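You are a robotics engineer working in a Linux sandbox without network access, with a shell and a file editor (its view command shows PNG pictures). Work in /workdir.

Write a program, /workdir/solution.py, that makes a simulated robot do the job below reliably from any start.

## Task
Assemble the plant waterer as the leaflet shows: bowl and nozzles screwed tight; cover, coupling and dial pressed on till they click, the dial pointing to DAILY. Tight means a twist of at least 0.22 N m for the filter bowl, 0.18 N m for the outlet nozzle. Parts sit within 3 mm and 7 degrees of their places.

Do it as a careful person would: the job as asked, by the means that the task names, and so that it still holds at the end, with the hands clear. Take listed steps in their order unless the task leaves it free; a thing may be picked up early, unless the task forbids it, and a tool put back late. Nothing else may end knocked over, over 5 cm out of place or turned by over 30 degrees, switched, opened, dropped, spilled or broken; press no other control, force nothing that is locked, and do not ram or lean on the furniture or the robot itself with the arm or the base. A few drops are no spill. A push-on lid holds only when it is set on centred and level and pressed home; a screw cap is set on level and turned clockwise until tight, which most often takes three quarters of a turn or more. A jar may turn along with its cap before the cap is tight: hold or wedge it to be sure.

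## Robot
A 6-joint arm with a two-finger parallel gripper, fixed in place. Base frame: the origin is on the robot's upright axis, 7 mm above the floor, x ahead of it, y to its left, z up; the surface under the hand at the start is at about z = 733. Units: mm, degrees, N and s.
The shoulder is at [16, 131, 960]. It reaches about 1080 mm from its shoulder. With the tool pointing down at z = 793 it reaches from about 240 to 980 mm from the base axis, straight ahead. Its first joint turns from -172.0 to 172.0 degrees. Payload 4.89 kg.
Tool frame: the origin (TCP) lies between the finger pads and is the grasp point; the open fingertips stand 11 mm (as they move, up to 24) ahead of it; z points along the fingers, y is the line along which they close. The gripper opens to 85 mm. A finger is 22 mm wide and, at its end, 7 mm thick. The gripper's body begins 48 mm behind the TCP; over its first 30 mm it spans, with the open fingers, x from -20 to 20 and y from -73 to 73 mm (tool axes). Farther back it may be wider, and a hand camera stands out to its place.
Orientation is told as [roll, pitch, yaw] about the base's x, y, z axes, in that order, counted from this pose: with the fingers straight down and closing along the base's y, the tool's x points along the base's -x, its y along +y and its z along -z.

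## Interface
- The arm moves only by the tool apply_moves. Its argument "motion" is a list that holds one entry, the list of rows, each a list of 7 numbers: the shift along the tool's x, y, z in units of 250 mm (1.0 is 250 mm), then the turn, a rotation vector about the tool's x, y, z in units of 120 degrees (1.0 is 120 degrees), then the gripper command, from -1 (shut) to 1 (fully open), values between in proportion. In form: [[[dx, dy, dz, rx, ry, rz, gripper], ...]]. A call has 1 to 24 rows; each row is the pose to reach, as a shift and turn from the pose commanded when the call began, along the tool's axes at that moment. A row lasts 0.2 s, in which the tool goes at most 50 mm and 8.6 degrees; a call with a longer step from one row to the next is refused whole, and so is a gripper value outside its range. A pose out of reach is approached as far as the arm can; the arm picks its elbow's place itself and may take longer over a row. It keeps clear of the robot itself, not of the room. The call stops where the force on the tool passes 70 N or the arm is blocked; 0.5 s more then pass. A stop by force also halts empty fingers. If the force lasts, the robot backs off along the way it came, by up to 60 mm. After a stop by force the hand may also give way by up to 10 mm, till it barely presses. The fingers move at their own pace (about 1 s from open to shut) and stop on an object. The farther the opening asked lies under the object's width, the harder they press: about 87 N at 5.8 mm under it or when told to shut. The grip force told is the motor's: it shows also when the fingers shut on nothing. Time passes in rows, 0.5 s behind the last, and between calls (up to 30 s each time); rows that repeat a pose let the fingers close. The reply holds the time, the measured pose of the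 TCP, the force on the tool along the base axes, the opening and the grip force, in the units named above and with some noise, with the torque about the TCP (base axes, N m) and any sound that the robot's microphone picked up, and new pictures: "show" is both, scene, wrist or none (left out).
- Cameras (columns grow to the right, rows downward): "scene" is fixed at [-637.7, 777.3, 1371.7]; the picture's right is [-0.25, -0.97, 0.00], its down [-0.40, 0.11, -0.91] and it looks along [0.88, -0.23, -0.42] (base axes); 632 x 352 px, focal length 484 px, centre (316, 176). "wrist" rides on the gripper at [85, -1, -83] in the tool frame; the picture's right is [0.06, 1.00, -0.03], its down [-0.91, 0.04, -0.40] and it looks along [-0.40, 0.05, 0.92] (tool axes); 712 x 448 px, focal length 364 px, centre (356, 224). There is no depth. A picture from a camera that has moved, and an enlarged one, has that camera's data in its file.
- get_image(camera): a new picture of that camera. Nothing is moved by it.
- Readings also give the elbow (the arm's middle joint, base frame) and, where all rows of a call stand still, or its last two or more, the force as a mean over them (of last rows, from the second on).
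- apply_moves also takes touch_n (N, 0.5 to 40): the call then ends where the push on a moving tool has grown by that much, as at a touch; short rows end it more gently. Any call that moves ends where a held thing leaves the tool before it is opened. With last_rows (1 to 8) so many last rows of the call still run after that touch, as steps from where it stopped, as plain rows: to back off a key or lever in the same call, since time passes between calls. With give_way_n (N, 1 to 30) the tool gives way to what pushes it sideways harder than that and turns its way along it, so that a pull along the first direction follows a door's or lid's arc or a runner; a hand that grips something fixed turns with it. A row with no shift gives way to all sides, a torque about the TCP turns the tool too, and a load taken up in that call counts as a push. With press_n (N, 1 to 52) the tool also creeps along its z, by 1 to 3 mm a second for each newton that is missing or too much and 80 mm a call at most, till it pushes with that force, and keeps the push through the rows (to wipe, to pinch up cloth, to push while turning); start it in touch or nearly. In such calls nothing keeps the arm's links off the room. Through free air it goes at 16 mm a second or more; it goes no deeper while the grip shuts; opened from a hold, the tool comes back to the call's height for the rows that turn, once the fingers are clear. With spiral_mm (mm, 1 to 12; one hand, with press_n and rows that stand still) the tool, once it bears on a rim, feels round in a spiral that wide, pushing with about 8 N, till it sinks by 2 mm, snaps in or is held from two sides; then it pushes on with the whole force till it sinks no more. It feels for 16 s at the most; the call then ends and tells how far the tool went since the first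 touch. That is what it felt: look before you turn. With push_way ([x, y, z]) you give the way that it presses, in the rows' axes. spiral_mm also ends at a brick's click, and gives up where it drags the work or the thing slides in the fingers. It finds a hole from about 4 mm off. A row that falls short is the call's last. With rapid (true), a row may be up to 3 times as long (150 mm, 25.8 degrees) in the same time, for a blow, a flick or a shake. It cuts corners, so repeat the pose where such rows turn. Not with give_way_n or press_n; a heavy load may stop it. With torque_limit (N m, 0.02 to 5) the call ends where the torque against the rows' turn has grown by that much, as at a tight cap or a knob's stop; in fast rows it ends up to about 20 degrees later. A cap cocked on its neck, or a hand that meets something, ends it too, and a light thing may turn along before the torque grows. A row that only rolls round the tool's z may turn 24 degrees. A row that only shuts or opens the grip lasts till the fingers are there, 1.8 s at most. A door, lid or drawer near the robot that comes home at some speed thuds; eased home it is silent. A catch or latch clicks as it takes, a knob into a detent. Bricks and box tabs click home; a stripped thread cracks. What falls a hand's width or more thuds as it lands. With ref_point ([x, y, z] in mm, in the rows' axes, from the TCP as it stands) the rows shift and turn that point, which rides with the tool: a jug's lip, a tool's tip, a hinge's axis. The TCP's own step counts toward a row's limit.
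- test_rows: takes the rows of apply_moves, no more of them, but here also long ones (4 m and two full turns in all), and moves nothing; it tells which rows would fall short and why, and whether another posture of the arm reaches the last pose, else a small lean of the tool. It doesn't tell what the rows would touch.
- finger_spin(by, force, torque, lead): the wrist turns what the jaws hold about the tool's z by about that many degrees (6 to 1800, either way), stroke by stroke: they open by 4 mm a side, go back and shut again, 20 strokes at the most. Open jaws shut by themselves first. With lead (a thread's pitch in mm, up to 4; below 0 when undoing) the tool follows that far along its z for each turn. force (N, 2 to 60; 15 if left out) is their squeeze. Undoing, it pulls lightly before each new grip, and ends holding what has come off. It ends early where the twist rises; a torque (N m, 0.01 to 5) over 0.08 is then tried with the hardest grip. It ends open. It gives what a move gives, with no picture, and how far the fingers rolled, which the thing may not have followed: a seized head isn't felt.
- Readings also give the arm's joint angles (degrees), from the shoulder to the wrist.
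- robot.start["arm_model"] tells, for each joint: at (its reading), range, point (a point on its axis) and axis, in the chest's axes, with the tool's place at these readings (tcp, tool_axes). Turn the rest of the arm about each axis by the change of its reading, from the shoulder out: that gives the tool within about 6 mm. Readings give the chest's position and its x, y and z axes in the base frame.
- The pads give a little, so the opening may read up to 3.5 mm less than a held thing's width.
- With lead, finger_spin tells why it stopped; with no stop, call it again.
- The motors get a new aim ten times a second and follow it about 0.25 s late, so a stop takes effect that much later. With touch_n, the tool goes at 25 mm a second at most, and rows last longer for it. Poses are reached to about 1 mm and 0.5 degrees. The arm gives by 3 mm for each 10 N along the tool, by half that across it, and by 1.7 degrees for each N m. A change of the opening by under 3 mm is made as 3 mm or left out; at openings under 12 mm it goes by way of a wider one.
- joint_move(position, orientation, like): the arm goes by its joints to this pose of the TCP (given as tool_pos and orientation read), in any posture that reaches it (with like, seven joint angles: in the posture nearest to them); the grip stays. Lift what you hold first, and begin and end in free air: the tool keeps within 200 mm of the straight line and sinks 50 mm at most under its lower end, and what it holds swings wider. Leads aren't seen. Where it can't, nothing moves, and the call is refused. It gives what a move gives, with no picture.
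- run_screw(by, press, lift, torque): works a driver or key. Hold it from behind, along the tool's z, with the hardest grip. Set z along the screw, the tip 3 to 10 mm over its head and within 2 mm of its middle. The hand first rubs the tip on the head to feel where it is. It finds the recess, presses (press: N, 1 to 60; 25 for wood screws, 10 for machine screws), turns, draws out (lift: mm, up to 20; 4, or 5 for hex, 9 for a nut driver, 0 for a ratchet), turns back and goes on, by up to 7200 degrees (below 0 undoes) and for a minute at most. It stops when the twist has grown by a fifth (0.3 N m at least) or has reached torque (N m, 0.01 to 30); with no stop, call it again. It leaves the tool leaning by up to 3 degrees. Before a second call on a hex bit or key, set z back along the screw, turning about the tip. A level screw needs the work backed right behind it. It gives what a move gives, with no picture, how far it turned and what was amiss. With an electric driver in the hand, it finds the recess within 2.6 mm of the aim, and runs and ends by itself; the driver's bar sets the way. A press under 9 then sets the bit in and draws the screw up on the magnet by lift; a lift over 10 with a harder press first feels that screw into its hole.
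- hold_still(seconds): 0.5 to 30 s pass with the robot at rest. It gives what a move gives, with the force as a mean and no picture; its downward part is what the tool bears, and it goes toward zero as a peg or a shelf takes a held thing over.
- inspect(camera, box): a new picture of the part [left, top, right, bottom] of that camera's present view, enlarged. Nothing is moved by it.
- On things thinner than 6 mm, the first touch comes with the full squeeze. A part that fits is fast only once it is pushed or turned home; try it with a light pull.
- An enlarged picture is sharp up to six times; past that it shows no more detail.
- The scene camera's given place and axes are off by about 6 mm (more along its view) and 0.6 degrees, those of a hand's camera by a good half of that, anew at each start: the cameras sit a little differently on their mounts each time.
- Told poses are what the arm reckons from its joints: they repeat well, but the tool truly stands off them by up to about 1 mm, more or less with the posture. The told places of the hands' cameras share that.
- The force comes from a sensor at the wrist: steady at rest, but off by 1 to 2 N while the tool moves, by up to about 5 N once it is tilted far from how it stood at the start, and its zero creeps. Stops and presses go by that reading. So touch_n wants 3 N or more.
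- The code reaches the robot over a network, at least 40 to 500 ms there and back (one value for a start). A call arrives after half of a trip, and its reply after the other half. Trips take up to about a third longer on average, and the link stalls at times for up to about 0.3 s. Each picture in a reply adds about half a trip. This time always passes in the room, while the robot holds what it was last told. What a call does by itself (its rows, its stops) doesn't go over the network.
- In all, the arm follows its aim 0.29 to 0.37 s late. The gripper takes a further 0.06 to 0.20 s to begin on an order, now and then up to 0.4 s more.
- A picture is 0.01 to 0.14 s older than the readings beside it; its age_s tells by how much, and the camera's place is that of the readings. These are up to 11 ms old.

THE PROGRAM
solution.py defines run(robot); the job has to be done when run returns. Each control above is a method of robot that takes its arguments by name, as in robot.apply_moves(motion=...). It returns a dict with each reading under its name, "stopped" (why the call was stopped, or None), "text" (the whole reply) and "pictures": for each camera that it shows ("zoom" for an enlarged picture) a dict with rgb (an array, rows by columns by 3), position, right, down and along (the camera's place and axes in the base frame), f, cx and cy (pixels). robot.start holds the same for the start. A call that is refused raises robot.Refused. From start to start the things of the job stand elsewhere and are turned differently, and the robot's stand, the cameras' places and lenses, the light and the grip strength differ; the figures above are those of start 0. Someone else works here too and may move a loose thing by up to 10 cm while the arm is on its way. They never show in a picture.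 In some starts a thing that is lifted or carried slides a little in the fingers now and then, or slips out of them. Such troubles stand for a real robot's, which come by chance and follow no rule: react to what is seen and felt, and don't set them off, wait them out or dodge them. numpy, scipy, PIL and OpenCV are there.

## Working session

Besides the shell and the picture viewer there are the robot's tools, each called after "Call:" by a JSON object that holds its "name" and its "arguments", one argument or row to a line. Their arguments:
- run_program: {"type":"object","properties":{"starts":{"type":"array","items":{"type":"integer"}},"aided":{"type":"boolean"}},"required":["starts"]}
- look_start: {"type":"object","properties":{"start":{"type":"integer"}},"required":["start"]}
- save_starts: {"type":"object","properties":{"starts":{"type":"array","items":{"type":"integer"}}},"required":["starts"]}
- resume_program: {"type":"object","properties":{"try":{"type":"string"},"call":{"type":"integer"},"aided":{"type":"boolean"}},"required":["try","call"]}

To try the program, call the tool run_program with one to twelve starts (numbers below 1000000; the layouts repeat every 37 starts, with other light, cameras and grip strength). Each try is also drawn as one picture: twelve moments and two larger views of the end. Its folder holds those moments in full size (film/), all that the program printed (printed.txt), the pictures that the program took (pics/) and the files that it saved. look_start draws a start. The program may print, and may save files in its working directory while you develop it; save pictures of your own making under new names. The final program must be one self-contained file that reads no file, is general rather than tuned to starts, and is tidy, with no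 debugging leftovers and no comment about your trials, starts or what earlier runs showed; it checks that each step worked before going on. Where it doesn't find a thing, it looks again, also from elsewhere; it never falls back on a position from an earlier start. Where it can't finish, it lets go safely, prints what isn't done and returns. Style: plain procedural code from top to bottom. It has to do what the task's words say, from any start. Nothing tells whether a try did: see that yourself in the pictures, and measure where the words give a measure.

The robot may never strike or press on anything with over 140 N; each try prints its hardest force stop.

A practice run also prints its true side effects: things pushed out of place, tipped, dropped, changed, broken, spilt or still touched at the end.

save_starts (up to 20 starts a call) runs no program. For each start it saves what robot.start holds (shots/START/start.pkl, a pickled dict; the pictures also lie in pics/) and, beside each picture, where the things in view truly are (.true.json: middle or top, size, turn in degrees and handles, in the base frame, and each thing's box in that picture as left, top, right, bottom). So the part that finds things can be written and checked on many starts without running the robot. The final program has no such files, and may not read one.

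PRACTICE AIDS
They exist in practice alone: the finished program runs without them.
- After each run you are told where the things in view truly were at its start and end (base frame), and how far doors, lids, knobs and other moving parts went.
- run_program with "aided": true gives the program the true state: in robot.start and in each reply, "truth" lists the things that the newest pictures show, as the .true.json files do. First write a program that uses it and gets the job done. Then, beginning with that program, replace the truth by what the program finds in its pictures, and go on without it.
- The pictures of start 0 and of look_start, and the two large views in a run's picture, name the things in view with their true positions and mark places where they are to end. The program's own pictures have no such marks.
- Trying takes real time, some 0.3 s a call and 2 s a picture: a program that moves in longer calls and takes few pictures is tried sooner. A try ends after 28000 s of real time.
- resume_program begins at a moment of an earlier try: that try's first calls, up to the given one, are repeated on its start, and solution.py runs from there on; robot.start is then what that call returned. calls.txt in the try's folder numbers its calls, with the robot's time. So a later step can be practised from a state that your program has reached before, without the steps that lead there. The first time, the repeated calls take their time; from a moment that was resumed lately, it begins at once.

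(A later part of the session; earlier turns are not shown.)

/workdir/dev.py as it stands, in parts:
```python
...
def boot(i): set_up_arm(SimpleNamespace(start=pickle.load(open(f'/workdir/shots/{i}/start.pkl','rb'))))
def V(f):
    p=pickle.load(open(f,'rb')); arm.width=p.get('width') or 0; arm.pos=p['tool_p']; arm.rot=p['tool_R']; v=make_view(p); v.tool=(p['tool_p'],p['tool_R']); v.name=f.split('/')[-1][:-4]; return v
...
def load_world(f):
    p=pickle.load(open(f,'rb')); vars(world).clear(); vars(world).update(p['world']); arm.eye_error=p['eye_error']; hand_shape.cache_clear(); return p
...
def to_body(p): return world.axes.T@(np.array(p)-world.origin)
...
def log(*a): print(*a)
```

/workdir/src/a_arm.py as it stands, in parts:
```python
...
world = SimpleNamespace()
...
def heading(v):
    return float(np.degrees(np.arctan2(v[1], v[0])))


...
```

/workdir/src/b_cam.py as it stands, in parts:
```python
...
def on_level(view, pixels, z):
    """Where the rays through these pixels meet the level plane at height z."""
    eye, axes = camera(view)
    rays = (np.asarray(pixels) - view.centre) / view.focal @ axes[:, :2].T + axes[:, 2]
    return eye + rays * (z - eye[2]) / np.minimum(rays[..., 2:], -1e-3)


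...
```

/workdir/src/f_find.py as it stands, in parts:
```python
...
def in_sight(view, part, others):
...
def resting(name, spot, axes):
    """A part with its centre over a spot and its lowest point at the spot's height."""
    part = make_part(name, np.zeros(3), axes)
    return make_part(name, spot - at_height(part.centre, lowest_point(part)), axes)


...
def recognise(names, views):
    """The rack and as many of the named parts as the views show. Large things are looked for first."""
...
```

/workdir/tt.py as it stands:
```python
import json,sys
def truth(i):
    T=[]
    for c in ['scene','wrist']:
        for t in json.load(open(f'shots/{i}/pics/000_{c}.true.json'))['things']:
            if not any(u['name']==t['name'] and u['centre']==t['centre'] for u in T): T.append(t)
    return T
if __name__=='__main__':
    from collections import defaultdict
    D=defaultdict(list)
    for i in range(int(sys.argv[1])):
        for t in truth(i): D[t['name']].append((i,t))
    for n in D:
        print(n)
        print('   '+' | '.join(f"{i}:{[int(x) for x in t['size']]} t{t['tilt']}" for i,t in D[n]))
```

```bash
cd /workdir && cat > /tmp/t.py <<'P'
exec(open('dev.py').read())
boot(10); vs=[V(f'runs/024_start10/v{n:03}.pkl') for n in range(83,93)]; load_world('runs/024_start10/v092.pkl')
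L=recognise([s.name for s in world.steps],vs)
print([(p.name,to_body(p.centre)[:2].round(),round(p.match,2)) for p in L if p.name in('nozzle','cover','coupling','dial')])
print([(p.name,to_body(p.centre)[:2].round()) for p in world.loose if p.name in('coupling','dial')])
P=[]
for r in sorted(glob.glob('runs/021_start*')):
    i=int(r.split('start')[1]); boot(i); n=int(open(r+'/log.txt').readline().split('c')[0]); vs=[V(f'{r}/v{k:03}.pkl') for k in range(n-9,n+1)]
    load_world(f'{r}/v{n+1:03}.pkl'); P+=[[*to_body(p.centre)[:2],np.hypot(*p.centre[:2]),heading(p.centre)] for p in world.loose]
    if i in (10,):
        print(i,to_body(np.zeros(3)).round(),[to_body(on_level(v,v.centre,world.table))[:2].round() for v in vs])
        for y in range(330,-380,-70): print(''.join(str(sum(bool(in_sight(v,resting('nozzle',world.origin+world.axes@(x,y,0),np.eye(3)),[])) for v in vs)) for x in range(-520,660,30)),y)
print(np.min(P,0),np.max(P,0))
P
python /tmp/t.py
```

```text
[('coupling', array([122., 116.]), np.float64(0.58)), ('nozzle', array([ 217., -144.]), np.float64(0.69)), ('nozzle', array([ 35., 108.]), np.float64(0.68)), ('nozzle', array([407., 243.]), np.float64(0.63)), ('dial', array([523.,  81.]), np.float64(0.61))]
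[('coupling', array([122., 116.])), ('dial', array([523.,  81.]))]
10 [ -10. -641. -730.] [array([491., -98.]), array([ 279., -100.]), array([  53., -101.]), array([-181.,  -99.]), array([-399., -101.]), array([-398.,  221.]), array([-181.,  219.]), array([ 53., 218.]), array([280., 222.]), array([492., 220.])]
2223223333243344433324444332233322322222 330
3333455555555566666445666654555555333333 260
3333445666655666664455566545555553333333 190
3444445656555578876666767555556654443443 120
4444445566555677876667776554666644434442 50
2333444434455555456555544443333333222222 -20
2222233333334444444444444433333333222222 -90
2222223333333444443334444333333332222222 -160
2222222333333334433333443333333322222222 -230
1222222223333322333332233333322222222111 -300
0000000000000000000000000000000000000000 -370
[-458.6  -258.77  414.16   -6.02] [ 579.74  305.98 1056.21   83.07]
```

```bash
cd /workdir && ls && wc -l src/*.py && cat mk.sh
```

```text
cal.pkl
dev.py
ed.py
gt.pkl
lg.sh
mk.sh
mont.py
pics
res.py
runs
sb.py
shots
sl.sh
sm.py
solution.py
src
start0
sv.py
t1.py
t2.py
t3.py
t4.py
t5.py
t6.py
t7.py
t8.py
t9.py
t_chain.py
t_dim.py
t_ik.py
t_plan.py
t_rec.py
t_rec2.py
t_seal.py
trc.sh
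tt.py
u.py
v
  203 src/a_arm.py
  109 src/b_cam.py
  221 src/c_space.py
  154 src/d_body.py
  107 src/e_parts.py
  293 src/f_find.py
   95 src/g_examine.py
  102 src/h_grasp.py
  179 src/i_handle.py
   85 src/j_fit.py
  246 src/k_steps.py
   18 src/x1.py
   49 src/x2.py
   42 src/x3.py
   12 src/x4.py
    4 src/x5.py
   15 src/x6.py
   55 src/x_base.py
   32 src/x_log.py
 2021 total
cd /workdir; cat src/[a-w]_*.py src/x_log.py "$@" > solution.py; python -c "import solution"
```

```bash
cd /workdir && cat src/a_arm.py src/b_cam.py
```

```text
"""Assembles the plant waterer in the leaflet's order, guided by the wrist camera and by touch."""
from functools import cache
from itertools import chain, combinations, product
from types import SimpleNamespace

import cv2
import numpy as np
from scipy.ndimage import grey_opening
from scipy.spatial.transform import Rotation

UP = np.array([0.0, 0.0, 1.0])
FINGERS_DOWN = np.diag([-1.0, 1.0, -1.0])
ROUGH_TABLE_Z = 733.0
TRIES_PER_STEP = 5

# The body's frame lies on the table under the battery box: x toward the outlets, y away from DAILY.
# All sizes are nominal ones in mm; the scale that is measured on the body holds for the parts too.
BODY_X = (-160, 300)
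INLET_X, FILTER_X, DIAL_X = -135, -75, 58
BODY_TOP, NECK_TOP = 38, 50
BATTERY_HOLES = (-13, 13)
OUTLETS = (110, 162, 214, 266)
TABLE = np.array([(-530, -380), (665, 490)])

arm = SimpleNamespace()
world = SimpleNamespace()


class Setback(Exception):
    """A step has not worked."""


# ---------------------------------------------------------------- geometry

def unit(v):
    v = np.asarray(v, float)
    return v / np.maximum(np.linalg.norm(v, axis=-1, keepdims=True), 1e-12)


def turn(axis, degrees):
    return Rotation.from_rotvec(unit(axis) * np.radians(degrees)).as_matrix()


def turn_by(vector):
    return Rotation.from_rotvec(np.radians(vector)).as_matrix()


def turn_vector(matrix):
    return np.degrees(Rotation.from_matrix(matrix).as_rotvec())


def angle_between(a, b):
    return float(np.degrees(np.arccos(np.clip(unit(a) @ unit(b), -1, 1))))


def swing(a, b):
    """The shortest turn that takes direction a to direction b."""
    axis = np.cross(a, b)
    if np.linalg.norm(axis) < 1e-9:
        axis = np.cross(a, [0.6, 0.8, 0.0])
    return turn(axis, angle_between(a, b))


def level(degrees):
    return np.array([np.cos(np.radians(degrees)), np.sin(np.radians(degrees)), 0.0])


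def pointing(z):
    """Axes with this z and a level y."""
    y = unit(np.cross(UP, z))
    return np.column_stack([np.cross(y, z), y, z])


def heading(v):
    return float(np.degrees(np.arctan2(v[1], v[0])))


def wrapped(degrees):
    return (degrees + 180) % 360 - 180


def at_height(point, z):
    return np.array([point[0], point[1], z])


# ---------------------------------------------------------------- the arm

def take_reading(reply):
    arm.pos = np.array(reply["tool_pos"], float)
    arm.rot = Rotation.from_euler("xyz", reply["orientation"], degrees=True).as_matrix() @ FINGERS_DOWN
    arm.width = reply["gripper_width"]
    arm.grip = reply["grip_force"]
    arm.force = np.array(reply["contact_force"], float)
    arm.torque = np.array(reply["torque"], float) #DEV
    return reply


def set_up_arm(robot):
    start = robot.start
    arm.robot = robot
    arm.opening = 85.0
    arm.load = None
    take_reading(start)
    model = start["arm_model"]
    point, axis = np.array(model["point"]), np.array(model["axis"])
    across = np.eye(3) - np.outer(axis[1], axis[1])
    arm.root = np.array(start["chest position"]) + point[0]
    arm.upper = np.linalg.norm(across @ (point[3] - point[1]))
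    arm.fore = np.linalg.norm(across @ (point[4] - point[3]))
    arm.side = (point[5] - point[0]) @ axis[1]
    arm.wrist = (point[5] - point[6]) @ axis[5]
    arm.hand = (np.array(model["tcp"]) - point[5]) @ axis[6]
    arm.limits = np.array(model["range"])[[0, 1, 3, 4, 5, 6]]
    view = start["pictures"]["wrist"]
    arm.eye = arm.rot.T @ (np.array(view["position"]) - arm.pos)
    arm.eye_axes = arm.rot.T @ np.column_stack([view["right"], view["down"], view["along"]])
    arm.focal = view["f"]
    arm.frame = np.array(view["rgb"].shape[1::-1])
    arm.eye_error = np.zeros(6)


def wrist_axes(pos, pointing):
    """The hand's pivot, the arm's plane and the last but one joint's axis for a tool position and direction."""
    pivot = pos - arm.hand * pointing - arm.root
    reach = max(np.hypot(pivot[0], pivot[1]), arm.side + 1)
    bearing = heading(pivot) - np.degrees(np.arcsin(arm.side / reach))
    return pivot, bearing, unit(np.cross(level(bearing + 90), pointing))


def joints_for(pos, rot):
    """The six joint angles at a tool pose, or None where the arm can't reach it with some room to spare."""
    pivot, bearing, axis = wrist_axes(pos, rot[:, 2])
    out = level(bearing)
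    knuckle = pivot + arm.wrist * axis
    r, h = knuckle @ out, knuckle[2]
    bend = (r * r + h * h - arm.upper ** 2 - arm.fore ** 2) / (2 * arm.upper * arm.fore)
    if not -0.9 < bend < 0.985 or r < 110:
        return None
    elbow = np.arccos(bend)
    shoulder = np.arctan2(r, h) - np.arctan2(arm.fore * np.sin(elbow), arm.upper + arm.fore * bend)
    pitch = shoulder + elbow - np.arctan2(axis[2], -axis @ out)
    side = np.arccos(rot[:, 2] @ level(bearing + 90))
    roll = np.arctan2(np.cross(axis, rot[:, 0]) @ rot[:, 2], axis @ rot[:, 0])
    joints = np.array([bearing, *np.degrees([shoulder, elbow, pitch, side, roll])])
    inside = np.all(joints > arm.limits[:, 0] + 3) and np.all(joints < arm.limits[:, 1] - 3)
    return joints if inside and 20 < joints[4] < 160 else None


def wrist_roll(pos, rot):
    axis = wrist_axes(pos, rot[:, 2])[2]
    return float(np.degrees(np.arctan2(np.cross(axis, rot[:, 0]) @ rot[:, 2], axis @ rot[:, 0])))


def poses_between(start, end, step=40.0, turn_step=7.5):
    """Poses along a straight way, turning the way round that the last joint allows."""
    (p0, r0), (p1, r1) = start, end
    roll0, roll1 = wrist_roll(p0, r0), wrist_roll(p1, r1)
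    lean = turn_vector(swing(r0[:, 2], r1[:, 2]))
    count = max(1, int(np.ceil(np.linalg.norm(p1 - p0) / step)))
    while True:
        poses = []
        for share in np.linspace(0, 1, count + 1):
            pos, z = p0 + share * (p1 - p0), turn_by(share * lean) @ r0[:, 2]
            x = turn(z, roll0 + share * (roll1 - roll0)) @ wrist_axes(pos, z)[2]
            poses.append((pos, np.column_stack([x, np.cross(z, x), z])))
        largest = max(np.linalg.norm(turn_vector(a[1].T @ b[1])) for a, b in zip(poses, poses[1:]))
        if largest <= turn_step:
            return poses[1:]
        count = max(count + 1, int(count * largest / turn_step))


def send(poses, **options):
    """One call of apply_moves through poses that are given in the base frame."""
    grip = float(np.clip(arm.opening / 42.5 - 1, -1, 1))
    rows = [[*(arm.rot.T @ (pos - arm.pos) / 250).tolist(), *(turn_vector(arm.rot.T @ rot) / 120).tolist(), grip]
            for pos, rot in poses]
    reply = take_reading(arm.robot.apply_moves(motion=[rows], **options))
    if arm.load and has_parted(reply):
        arm.load_width = np.inf
    return reply


def has_parted(reply):
    return "left the tool" in (reply["stopped"] or "")


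def follow(poses, **options):
    for first in range(0, len(poses), 22):
        batch = poses[first:first + 22]
        reply = send(batch + batch[-1:] * 2, **options)
        if reply["stopped"]:
            break
    return reply


def move(pos, rot=None, step=40.0, **options):
    """Goes straight to a pose. Empty fingers go on when they are stopped for parting from a thing that they touched."""
    end = np.asarray(pos, float), arm.rot if rot is None else rot
    for _ in range(3):
        reply = follow(poses_between((arm.pos, arm.rot), end, step), **options)
        if arm.load or not has_parted(reply):
            break
    return reply


# ---------------------------------------------------------------- pictures

def make_view(picture):
    return SimpleNamespace(
        image=np.asarray(picture["rgb"], np.float32), focal=float(picture["f"]),
        centre=np.array([picture["cx"], picture["cy"]]) - 0.5, told_eye=np.array(picture["position"], float),
        told_axes=np.column_stack([picture["right"], picture["down"], picture["along"]]),
        fingers=finger_blocks(arm.pos, arm.rot, arm.width))


def camera(view, error=None):
    """The place and axes of a view's camera, with the measured error of its mount taken out."""
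    error = arm.eye_error if error is None else error
    return view.told_eye + view.told_axes @ error[:3], view.told_axes @ turn_by(error[3:])


def project(view, points, error=None):
    eye, axes = camera(view, error)
    local = (np.asarray(points) - eye) @ axes
    return view.centre + view.focal * local[..., :2] / np.maximum(local[..., 2:], 5.0)


def on_level(view, pixels, z):
    """Where the rays through these pixels meet the level plane at height z."""
    eye, axes = camera(view)
    rays = (np.asarray(pixels) - view.centre) / view.focal @ axes[:, :2].T + axes[:, 2]
    return eye + rays * (z - eye[2]) / np.minimum(rays[..., 2:], -1e-3)


def sample(image, pixels):
    pixels = np.asarray(pixels, np.float32)
    return cv2.remap(image, pixels[..., 0], pixels[..., 1], cv2.INTER_LINEAR, borderMode=cv2.BORDER_REPLICATE)


def in_picture(view, pixels, margin=2):
    return np.all((pixels >= margin) & (pixels < np.array(view.image.shape[1::-1]) - margin), axis=-1)


def circle(centre, radius, count=32, axes=np.eye(3)):
    """Points on a circle, each with the circle's direction there."""
    angles = np.linspace(0, 2 * np.pi, count, endpoint=False)[:, None]
    out = np.cos(angles) * axes[:, 0] + np.sin(angles) * axes[:, 1]
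    return np.hstack([centre + radius * out, np.cross(axes[:, 2], out)])


def line(a, b, count=12):
    a, b = np.asarray(a, float), np.asarray(b, float)
    shares = np.linspace(0.08, 0.92, count)[:, None]
    return np.hstack([a + shares * (b - a), np.tile(unit(b - a), (count, 1))])


def edge_pixels(view, edges, error=None):
    pixels = project(view, edges[:, :3], error)
    along = unit(project(view, edges[:, :3] + 0.1 * edges[:, 3:], error) - pixels)
    return pixels, along[:, ::-1] * [1, -1]


def nearest_edges(view, pixels, normals, reach):
    """How far along each normal the plainest edge lies, in pixels, and how plain it is."""
    if not hasattr(view, "tones"):
        view.tones = cv2.GaussianBlur(np.log(view.image + 25), (0, 0), 0.9)
    steps = np.arange(-int(reach) - 2, int(reach) + 3)
    spots = pixels[:, None] + steps[:, None] * normals[:, None]
    along = normals[:, None, ::-1] * [1.5, -1.5]
    profile = sum(sample(view.tones, spots + k * along) for k in (-1, 0, 1)) / 3
    slope = np.linalg.norm(profile[:, 2:] - profile[:, :-2], axis=2)
    peak = (slope[:, 1:-1] >= slope[:, :-2]) & (slope[:, 1:-1] > slope[:, 2:])
    best = np.argmax(slope[:, 1:-1] * peak * np.exp(-0.7 * (steps[2:-2] / reach) ** 2), axis=1)
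    rows = np.arange(len(pixels))
    before, middle, after = (slope[rows, best + k] for k in range(3))
    shift = 0.5 * (before - after) / np.minimum(before - 2 * middle + after, -1e-6)
    return steps[2:-2][best] + np.clip(shift, -0.5, 0.5), middle * peak[rows, best]


def fit_edges(outline, guess, doubt, views, reaches):
    """Adjusts the numbers in guess until outline(numbers, view) lies on the edges in the views.

    outline gives pixels, normals, which of them are in sight and the pixels per mm. doubt tells how far
    each number may be off. Returns the numbers and the share of the outline that lies on an edge.
    """
    guess, doubt = np.array(guess, float), np.array(doubt, float)
    numbers = guess.copy()
    for reach in reaches:
        slopes, gaps, weights, slack = [], [], [], []
        for view in views:
            pixels, normals, seen, zoom = outline(numbers, view)
            seen = seen & in_picture(view, pixels)
            if not seen.any():
                continue
            gap, plainness = nearest_edges(view, pixels[seen], normals[seen], max(2.0, reach * zoom))
            moved = [np.sum((outline(numbers + nudge, view)[0] - pixels) * normals, axis=1)[seen]
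                     for nudge in np.diag(0.01 * doubt)]
            slopes.append(np.transpose(moved) / (0.01 * zoom))
            gaps.append(gap / zoom)
            weights.append(np.clip((plainness - 0.02) / 0.1, 0, 1))
            slack.append(np.full(len(gap), max(0.2, 0.8 / zoom)))
        if not gaps:
            return numbers, 0.0
        slopes, gaps, weights, slack = (np.concatenate(x) for x in (slopes, gaps, weights, slack))
        step = np.zeros(len(numbers))
        for spread in (1.0, 0.6, 0.4, 0.3, 0.25):
            left = gaps - slopes @ step
            trust = weights / (1 + (left / np.maximum(slack, spread * reach)) ** 2) ** 2 / (3 * slack) ** 2
            step = np.linalg.solve(slopes.T @ (slopes * trust[:, None]) + np.eye(len(step)),
                                   slopes.T @ (trust * gaps) - (numbers - guess) / doubt)
        numbers = numbers + step * doubt
    return numbers, float(np.mean((np.abs(gaps - slopes @ step) < 2 * slack) & (weights > 0.2)))
```

```bash
cd /workdir && cat src/c_space.py src/d_body.py
```

```text
# ---------------------------------------------------------------- keeping clear

def block(origin, axes, xs, ys, zs, scale=1.0, colour=None):
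    """A box that spans these ranges in a frame."""
    spans = np.array([xs, ys, zs], float) * scale
    return SimpleNamespace(centre=origin + axes @ spans.mean(axis=1), axes=axes, is_round=False, colour=colour,
                           half=np.abs(spans[:, 1] - spans[:, 0]) / 2)


def post(origin, axes, x, radius, zs, scale=1.0, colour=None):
    """A cylinder along a frame's z."""
    solid = block(origin, axes, (x - radius, x + radius), (-radius, radius), zs, scale, colour)
    solid.is_round = True
    return solid


def corners(solid, grow=0.0):
    signs = np.array([[x, y, z] for x in (-1, 1) for y in (-1, 1) for z in (-1, 1)], float)
    if solid.is_round:
        signs = np.vstack([circle(UP * z, 1.0, 12)[:, :3] for z in (-1, 1)])
    return solid.centre + (signs * (solid.half + grow)) @ solid.axes.T


def distance_to(solid, points):
    local = np.abs((points - solid.centre) @ solid.axes)
    if solid.is_round:
        local[..., :2] = np.hypot(local[..., :1], local[..., 1:2]) * [1, 0]
    beyond = local - solid.half
    return np.linalg.norm(np.maximum(beyond, 0), axis=-1) + np.minimum(beyond.max(axis=-1), 0)


def gap_between(balls, solids, enough=30.0):
    """The smallest gap between balls (x, y, z, radius) and solids, up to enough."""
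    if not solids or not len(balls):
        return enough
    middle = balls[:, :3].mean(axis=0)
    spread = np.max(np.linalg.norm(balls[:, :3] - middle, axis=1) + balls[:, 3])
    bounds = (np.linalg.norm([solid.centre - middle for solid in solids], axis=1) - spread
              - np.linalg.norm([solid.half for solid in solids], axis=1))
    for index in np.argsort(bounds):
        if bounds[index] >= enough or enough < 0:
            break
        enough = min(enough, np.min(distance_to(solids[index], balls[:, :3]) - balls[:, 3]))
    return enough


def crossed(solids, starts, end, grow=0.0):
    """Which of the straight lines from starts to end pass through one of the solids, taken as boxes."""
    hit = np.zeros(len(starts), bool)
    for solid in solids:
        a = (starts - solid.centre) @ solid.axes
        way = (end - solid.centre) @ solid.axes - a + 1e-9
        low, high = (-solid.half - grow - a) / way, (solid.half + grow - a) / way
        hit |= np.maximum(np.minimum(low, high).max(axis=1), 0) < np.minimum(np.maximum(low, high).min(axis=1), 1)
    return hit


def tip_length(width):
    """How far the fingertips stand ahead of the TCP at this opening."""
    return float(np.sqrt(57.15 ** 2 - (width / 2 - 4.9) ** 2) - 32.3)


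def ball_grid(xs, ys, zs, radius=0.0):
    return np.array([[x, y, z, radius] for x in xs for y in ys for z in zs], float)


@cache
def hand_shape(width, play):
    """The fingers, as they open from width by play on each side, and the rest of the hand, as balls."""
    out, tip = width / 2 + play, tip_length(width)
    finger = np.vstack([
        ball_grid(np.linspace(-11, 11, 7), (out, out + 7), tip - np.array([0, 4, 8, 14, 22, 30, 38])),
        ball_grid(np.linspace(-11, 11, 7), (out - play,), (tip,)),
        ball_grid((-7.5, 0, 7.5), (out + 13.3,), tip - np.array([6.5, 12, 18, 26, 34, 41]))])
    links = [ball_grid((-7, 7), (out + 7, out + 16), (tip - 47,), 8)]
    for share in np.linspace(0, 1, 5):
        y, z = (1 - share) * np.array([out + 24, tip - 52]) + share * np.array([56 + out / 6, -68 - out / 2])
        links.append(ball_grid((-12, 0, 12), (y,), (z,), 9))
    links = np.vstack(links + [ball_grid((0,), (0, 20), (-70, -88), 23), ball_grid((-47,), (10,), (-89, -115), 9)])
    lens = placed(ball_grid((-9, 9), (-9, 9), (-5, -23), 8), arm.eye + arm.eye_axes @ arm.eye_error[:3], arm.eye_axes)
    mirror = [1, -1, 1, 1]
    return (np.vstack([finger, finger * mirror]),
            np.vstack([links, links * mirror, ball_grid((0,), (0,), (-118, -145, -175, -205), 42), lens]))


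def placed(balls, pos, rot):
    return np.column_stack([pos + balls[:, :3] @ rot.T, balls[:, 3]])


def arm_balls(pos, rot, joints):
    """The wrist and the forearm as balls."""
    pivot, bearing, axis = wrist_axes(pos, rot[:, 2])
    knuckle = pivot + arm.wrist * axis
    end = knuckle - arm.side * level(bearing + 90)
    elbow = arm.upper * turn(level(bearing + 90), joints[1]) @ UP
    spots = [pivot, pivot - 25 * rot[:, 2], (pivot + knuckle) / 2, knuckle + 20 * axis, (knuckle + end) / 2]
    spots += [end + share * (elbow - end) for share in np.linspace(0, 1, 7)]
    return np.column_stack([arm.root + spots, np.full(len(spots), 52.0)])


def finger_blocks(pos, rot, width):
    out, tip = width / 2, tip_length(width)
    return [block(pos, rot, (-x, x), (side * out, side * (out + y)), (tip - back, tip - front))
            for side in (-1, 1) for x, y, back, front in ((11, 7, 38, 0), (7.5, 13.3, 45, 6), (15, 14, 50, 36),
                                                          (20, 34, 110, 43), (20, 60, 110, 68))]


def solids_of(parts):
    return [solid for part in parts for solid in part.solids]


def obstacles(but=None):
    """Everything on the table that the hand has to keep off, as solids."""
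    return world.body + world.scenery + solids_of(part for part in world.loose + world.fitted if part is not but)


def room_at(pos, rot, width, solids, load=None, play=0):
    """The gap that the fingers, with their load, and the rest of the robot have at a tool pose."""
    joints = joints_for(pos, rot)
    if joints is None:
        return -1.0, -1.0
    fingers, hand = hand_shape(round(width), play)
    rest = placed(hand, pos, rot), arm_balls(pos, rot, joints)
    rest_gap = min(30.0, *(np.min(balls[:, 2] - balls[:, 3]) - world.table for balls in rest))
    for balls in rest:
        rest_gap = gap_between(balls, solids, rest_gap)
    if rest_gap < 0:
        return -1.0, -1.0
    fingers = placed(fingers if load is None else np.vstack([fingers, load]), pos, rot)
    return gap_between(fingers, solids), rest_gap


def within_reach(pos, rot):
    """The position, drawn toward the robot as far as the arm needs."""
    for share in np.linspace(0, 0.3, 16):
        nearer = pos + share * (at_height(arm.root, pos[2]) - pos)
        if joints_for(nearer, rot) is not None:
            return nearer
    return pos


def load_balls():
    """The held part as balls in the tool frame."""
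    if arm.load is None:
        return None
    return np.vstack([[[*solid.centre, solid.half.min()], *([*corner, 0] for corner in corners(solid))]
                      for solid in arm.load.solids])


def way_is_free(stops, width):
    solids, load = obstacles(), load_balls()
    ends = [(pos, room_at(pos, rot, width, solids, load)) for pos, rot in (stops[0], stops[-1])]
    for start, end in zip(stops, stops[1:]):
        for pos, rot in poses_between(start, end, 14.0):
            wanted = np.min([np.maximum(gaps, 0) - 1.5 + 0.05 * np.linalg.norm(pos - at) for at, gaps in ends], axis=0)
            if joints_for(pos, rot) is None or np.any(room_at(pos, rot, width, solids, load) < np.minimum(wanted, 9)):
                return False
    return True


def plan_way(pos, rot):
    """The stops of the lowest free way to a pose: up, across and down."""
    start, end = (arm.pos, arm.rot), (pos, rot)
    lowest = max(arm.pos[2], pos[2])
    for by_the_middle in (False, True):
        for z in lowest + np.array([0, 20, 45, 75, 110, 160, 220]):
            high = [(within_reach(at_height(p, z), r), r) for p, r in (start, end)]
            if by_the_middle:
                middle = at_height(arm.root, z) + 560 * level(heading(arm.pos + pos - 2 * arm.root))
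                high = [high[0], (middle, arm.rot), (middle, hand_down(heading(middle))), (middle, rot), high[1]]
            if way_is_free([start, *high, end], arm.width):
                return [*high, end]
    return None


def travel(pos, rot):
    stops = plan_way(pos, rot)
    if stops is None:
        raise Setback("no free way to the next pose")
    for stop in stops:
        if np.linalg.norm(stop[0] - arm.pos) > 2.5 or np.linalg.norm(turn_vector(arm.rot.T @ stop[1])) > 1.5:
            reply = move(*stop, step=25.0 if arm.load or stop[0][2] < world.table + 130 else 40.0)
            if reply["stopped"]:
                raise Setback("the arm was stopped on its way: " + reply["stopped"])


def hand_down(yaw):
    return turn(UP, yaw) @ FINGERS_DOWN


def set_opening(width):
    arm.opening = float(np.clip(width, 0, 85))
    return send([(arm.pos, arm.rot)] * 3)


# ---------------------------------------------------------------- looking

def viewpoint(point, ray, distance, yaw=None):
    """The tool pose from which the camera sees a point along a ray, clear of the fingers."""
    rot = hand_down(heading(point - arm.root) if yaw is None else yaw)
    rot = swing(rot @ unit([-0.33, 0, 1]), ray) @ rot
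    return point - distance * unit(ray) - rot @ arm.eye, rot


def slanted(yaw, slant):
    """The direction that leaves straight down by slant degrees toward a heading."""
    return np.sin(np.radians(slant)) * level(yaw) - np.cos(np.radians(slant)) * UP


def take_view(point=None, span=None):
    """A picture of the wrist camera: all of it, or enlarged so that its height spans so many mm round a point."""
    if point is None:
        return make_view(arm.robot.get_image(camera="wrist")["pictures"]["wrist"])
    local = arm.eye_axes.T @ (arm.rot.T @ (point - arm.pos) - arm.eye) - arm.eye_error[:3]
    size = span * arm.focal * np.linalg.norm(local) / local[2] ** 2
    half = np.clip(size / arm.frame[1], 1 / 6, 0.95) * arm.frame / 2
    middle = np.clip(arm.frame / 2 + arm.focal * local[:2] / local[2], half, arm.frame - half)
    box = [int(round(x)) for x in (*(middle - half), *(middle + half))]
    return make_view(arm.robot.inspect(camera="wrist", box=box)["pictures"]["zoom"])


# ---------------------------------------------------------------- the waterer's body and the camera's mount

def rectangle(xs, ys, z, count):
    points = [(xs[0], ys[0], z), (xs[1], ys[0], z), (xs[1], ys[1], z), (xs[0], ys[1], z)]
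    return np.vstack([line(points[k], points[k - 1], count) for k in range(4)])


@cache
def body_edges(rough):
    """The holes and stud tops of the body; for a rough fit also its outline, battery box and colour marks."""
    rounds = [(x, 52.2, 5.5) for x in OUTLETS] + [(x, 70, 7.5) for x in BATTERY_HOLES]
    rounds += [(DIAL_X, 40, 9.05), (DIAL_X, 50.2, 3), (FILTER_X, 61.2, 7.5), (INLET_X, 65.2, 6)]
    edges = [circle(np.array([x, 0, z]), radius, 24) for x, z, radius in rounds]
    if rough:
        edges += [rectangle((-27.5, 27.5), (-15, 15), 70, 8), rectangle(BODY_X, (-35, 35), 37, 24)]
        edges += [rectangle((x - 14.5, x + 14.5), (-30, -21), 38, 4) for x in OUTLETS]
    return np.vstack(edges)


def pad_edges(width):
    """The edges of the light strips on the finger pads that face the camera."""
    near, far = tip_length(width) - 8, tip_length(width) - 37.7
    edges = []
    for side in (-1, 1):
        inner, outer = side * (width / 2 + 1.57), side * (width / 2 + 6.68)
        edges += [line((11, y, near), (11, y, far), 40) for y in (inner, outer)]
        edges += [line((11, inner, far), (11, outer, far), 30)]
    return np.vstack(edges)


def moved_edges(edges, origin, axes, scale=1.0):
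    return np.hstack([origin + scale * edges[:, :3] @ axes.T, edges[:, 3:] @ axes.T])


def body_outline(numbers, view, rough=False):
    """numbers: the body's origin, heading and scale, then the error of the camera's mount."""
    if hasattr(view, "pads"):
        edges, distance = view.pads, 115
    else:
        edges = moved_edges(body_edges(rough), numbers[:3], turn(UP, numbers[3]), numbers[4])
        distance = (numbers[2] + 55 - view.told_eye[2]) / view.told_axes[2, 2]
    pixels, normals = edge_pixels(view, edges, numbers[5:])
    return pixels, normals, np.ones(len(pixels), bool), view.focal / distance


def rough_body_outline(numbers, view):
    return body_outline(numbers, view, rough=True)


def green_bar(view):
    """The middle, heading and length of the longest green bar in a view."""
    image = cv2.GaussianBlur(view.image, (0, 0), 1) + 8
    rows, columns = np.indices(image.shape[:2])
    spots = on_level(view, np.stack([columns, rows], axis=-1), ROUGH_TABLE_Z + 38)
    away = np.linalg.norm(spots[..., :2] - arm.pos[:2], axis=-1)
    red, green, blue = np.moveaxis(np.log(image / np.median(image[away < max(250, away.min() + 50)], axis=0)), 2, 0)
    mask = (green - (red + blue) / 2 > 0.08) & (green - red > 0.1) & (green > -1.1) & (away < 650)
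    count, labels, stats, _ = cv2.connectedComponentsWithStats(mask.astype(np.uint8))
    best = (None, 0.0, 0.0)
    for label in np.flatnonzero(stats[1:, 4] > 300) + 1:
        middle, (a, b), angle = cv2.minAreaRect(spots[labels == label][:, :2].astype(np.float32))
        if max(a, b) > max(best[2], 1.8 * min(a, b)) and 45 < min(a, b) < 125:
            best = (at_height(middle, ROUGH_TABLE_Z + 38), angle + 90 * (a < b), max(a, b))
    return best


def look_from_above(point, ray):
    """A view from as high as the arm gets, for use while the table's things are not known."""
    for distance in (430, 400, 370, 340):
        pos, rot = viewpoint(point, ray, distance)
        if joints_for(pos, rot) is not None:
            break
    move(within_reach(pos, rot), rot)
    return take_view()


def find_body():
    """The body's origin, heading and scale, roughly, and the view that shows it."""
    under = at_height(arm.pos, ROUGH_TABLE_Z + 38)
    hints = sorted((green_bar(make_view(p)) for p in arm.robot.start["pictures"].values()), key=lambda bar: -bar[2])
    places = [bar[0] for bar in hints if bar[2]] + [under] + [turn(UP, a) @ under for a in (-25, 25, -50, 50)]
    for place in places:
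        for _ in range(3):
            view = look_from_above(place, slanted(heading(place), 12))
            place, yaw, length = green_bar(view)
            if place is None:
                break
            if not 380 < length < 520:
                continue
            fits = []
            for way in (yaw, yaw + 180):
                scale = length / (BODY_X[1] - BODY_X[0])
                origin = place - scale * (np.mean(BODY_X) * level(way) + 37 * UP)
                fits.append(fit_edges(rough_body_outline, [*origin, way, scale, *[0] * 6],
                                      [8, 8, 10, 2, 0.03, *[0.003] * 6], [view], (8, 6, 4, 2)))
            numbers, share = max(fits, key=lambda fit: fit[1])
            if share > 0.65:
                return numbers, view
    raise Setback("the waterer's body is not to be seen")


def measure_body():
    """Measures the body and the error of the camera's mount together, from all round."""
    numbers, first = find_body()
    doubt = np.array([8, 8, 10, 2, 0.03, 3, 3, 5, 0.3, 0.3, 0.3])
    along, middle = numbers[3], numbers[:3] + 40 * UP + 65 * level(numbers[3])
    facing = min((along + 90, along - 90), key=lambda yaw: abs(wrapped(yaw - heading(middle))))
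    wide = [first, look_from_above(middle, slanted(facing + 50, 25))]
    numbers, _ = fit_edges(rough_body_outline, numbers, doubt * ([1] * 5 + [0.01] * 6), wide, (6, 4, 2))
    pads = []
    for opening in (14, 41):
        set_opening(opening)
        pads.append(take_view(arm.pos + 5 * arm.rot[:, 2], 45 + opening / 2))
        pads[-1].pads = moved_edges(pad_edges(arm.width), arm.pos, arm.rot)
    set_opening(85)
    close, upright = [], []
    for x, yaw, lean in ((15, 0, 15), (15, 0, 0), (15, 0, -25), (15, 55, 0), (15, 120, 0), (15, 75, -25),
                         (15, -55, 0), (15, -120, 0), (15, -75, -25), (-95, -70, 0), (-95, 70, 0),
                         (188, 40, 0), (188, -40, 0)):
        point = numbers[:3] + numbers[4] * (x * level(numbers[3]) + 52 * UP)
        pos, rot = viewpoint(point, slanted(facing + yaw, 18.3 - lean), 215, facing + yaw)
        if joints_for(pos, rot) is None:
            continue
        move(pos, rot)
        close.append(take_view(point, 115))
        upright += close[-1:] * (lean == 0)
        numbers, _ = fit_edges(rough_body_outline, numbers, doubt, wide + close, (6, 3, 1.5))
    numbers, _ = fit_edges(body_outline, numbers, doubt, close + pads, (1.2, 0.8, 0.5))
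    numbers, share = fit_edges(body_outline, numbers, doubt * ([1] * 5 + [0.001] * 6), upright, (0.6, 0.5))
    if share < 0.6:
        raise Setback("the waterer's body could not be measured")
    arm.eye_error = numbers[5:]
    hand_shape.cache_clear()
    place_body(numbers[:3], numbers[3], numbers[4])


def place_body(origin, yaw, scale):
    axes = turn(UP, yaw)
    world.origin, world.axes, world.scale, world.table = origin, axes, scale, origin[2]
    world.body = [
        block(origin, axes, (-170, 310), (-50, 50), (0, 12), scale, "wood"),
        block(origin, axes, BODY_X, (-35, 35), (12, 38), scale, "green"),
        block(origin, axes, (-31, 31), (-19, 19), (38, 56), scale),
        block(origin, axes, (-27.5, 27.5), (-15.5, 15.5), (56, 70), scale),
        post(origin, axes, INLET_X, 12, (38, 43), scale), post(origin, axes, INLET_X, 7.5, (43, 65), scale),
        post(origin, axes, FILTER_X, 15.5, (38, 50), scale), post(origin, axes, FILTER_X, 9, (50, 61), scale),
        post(origin, axes, DIAL_X, 9, (38, 40), scale), post(origin, axes, DIAL_X, 4, (40, 50), scale),
        *(post(origin, axes, x, 8.5, (38, 52), scale) for x in OUTLETS)]


def on_body(x, y, z):
    return world.origin + world.scale * world.axes @ [x, y, z]
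```

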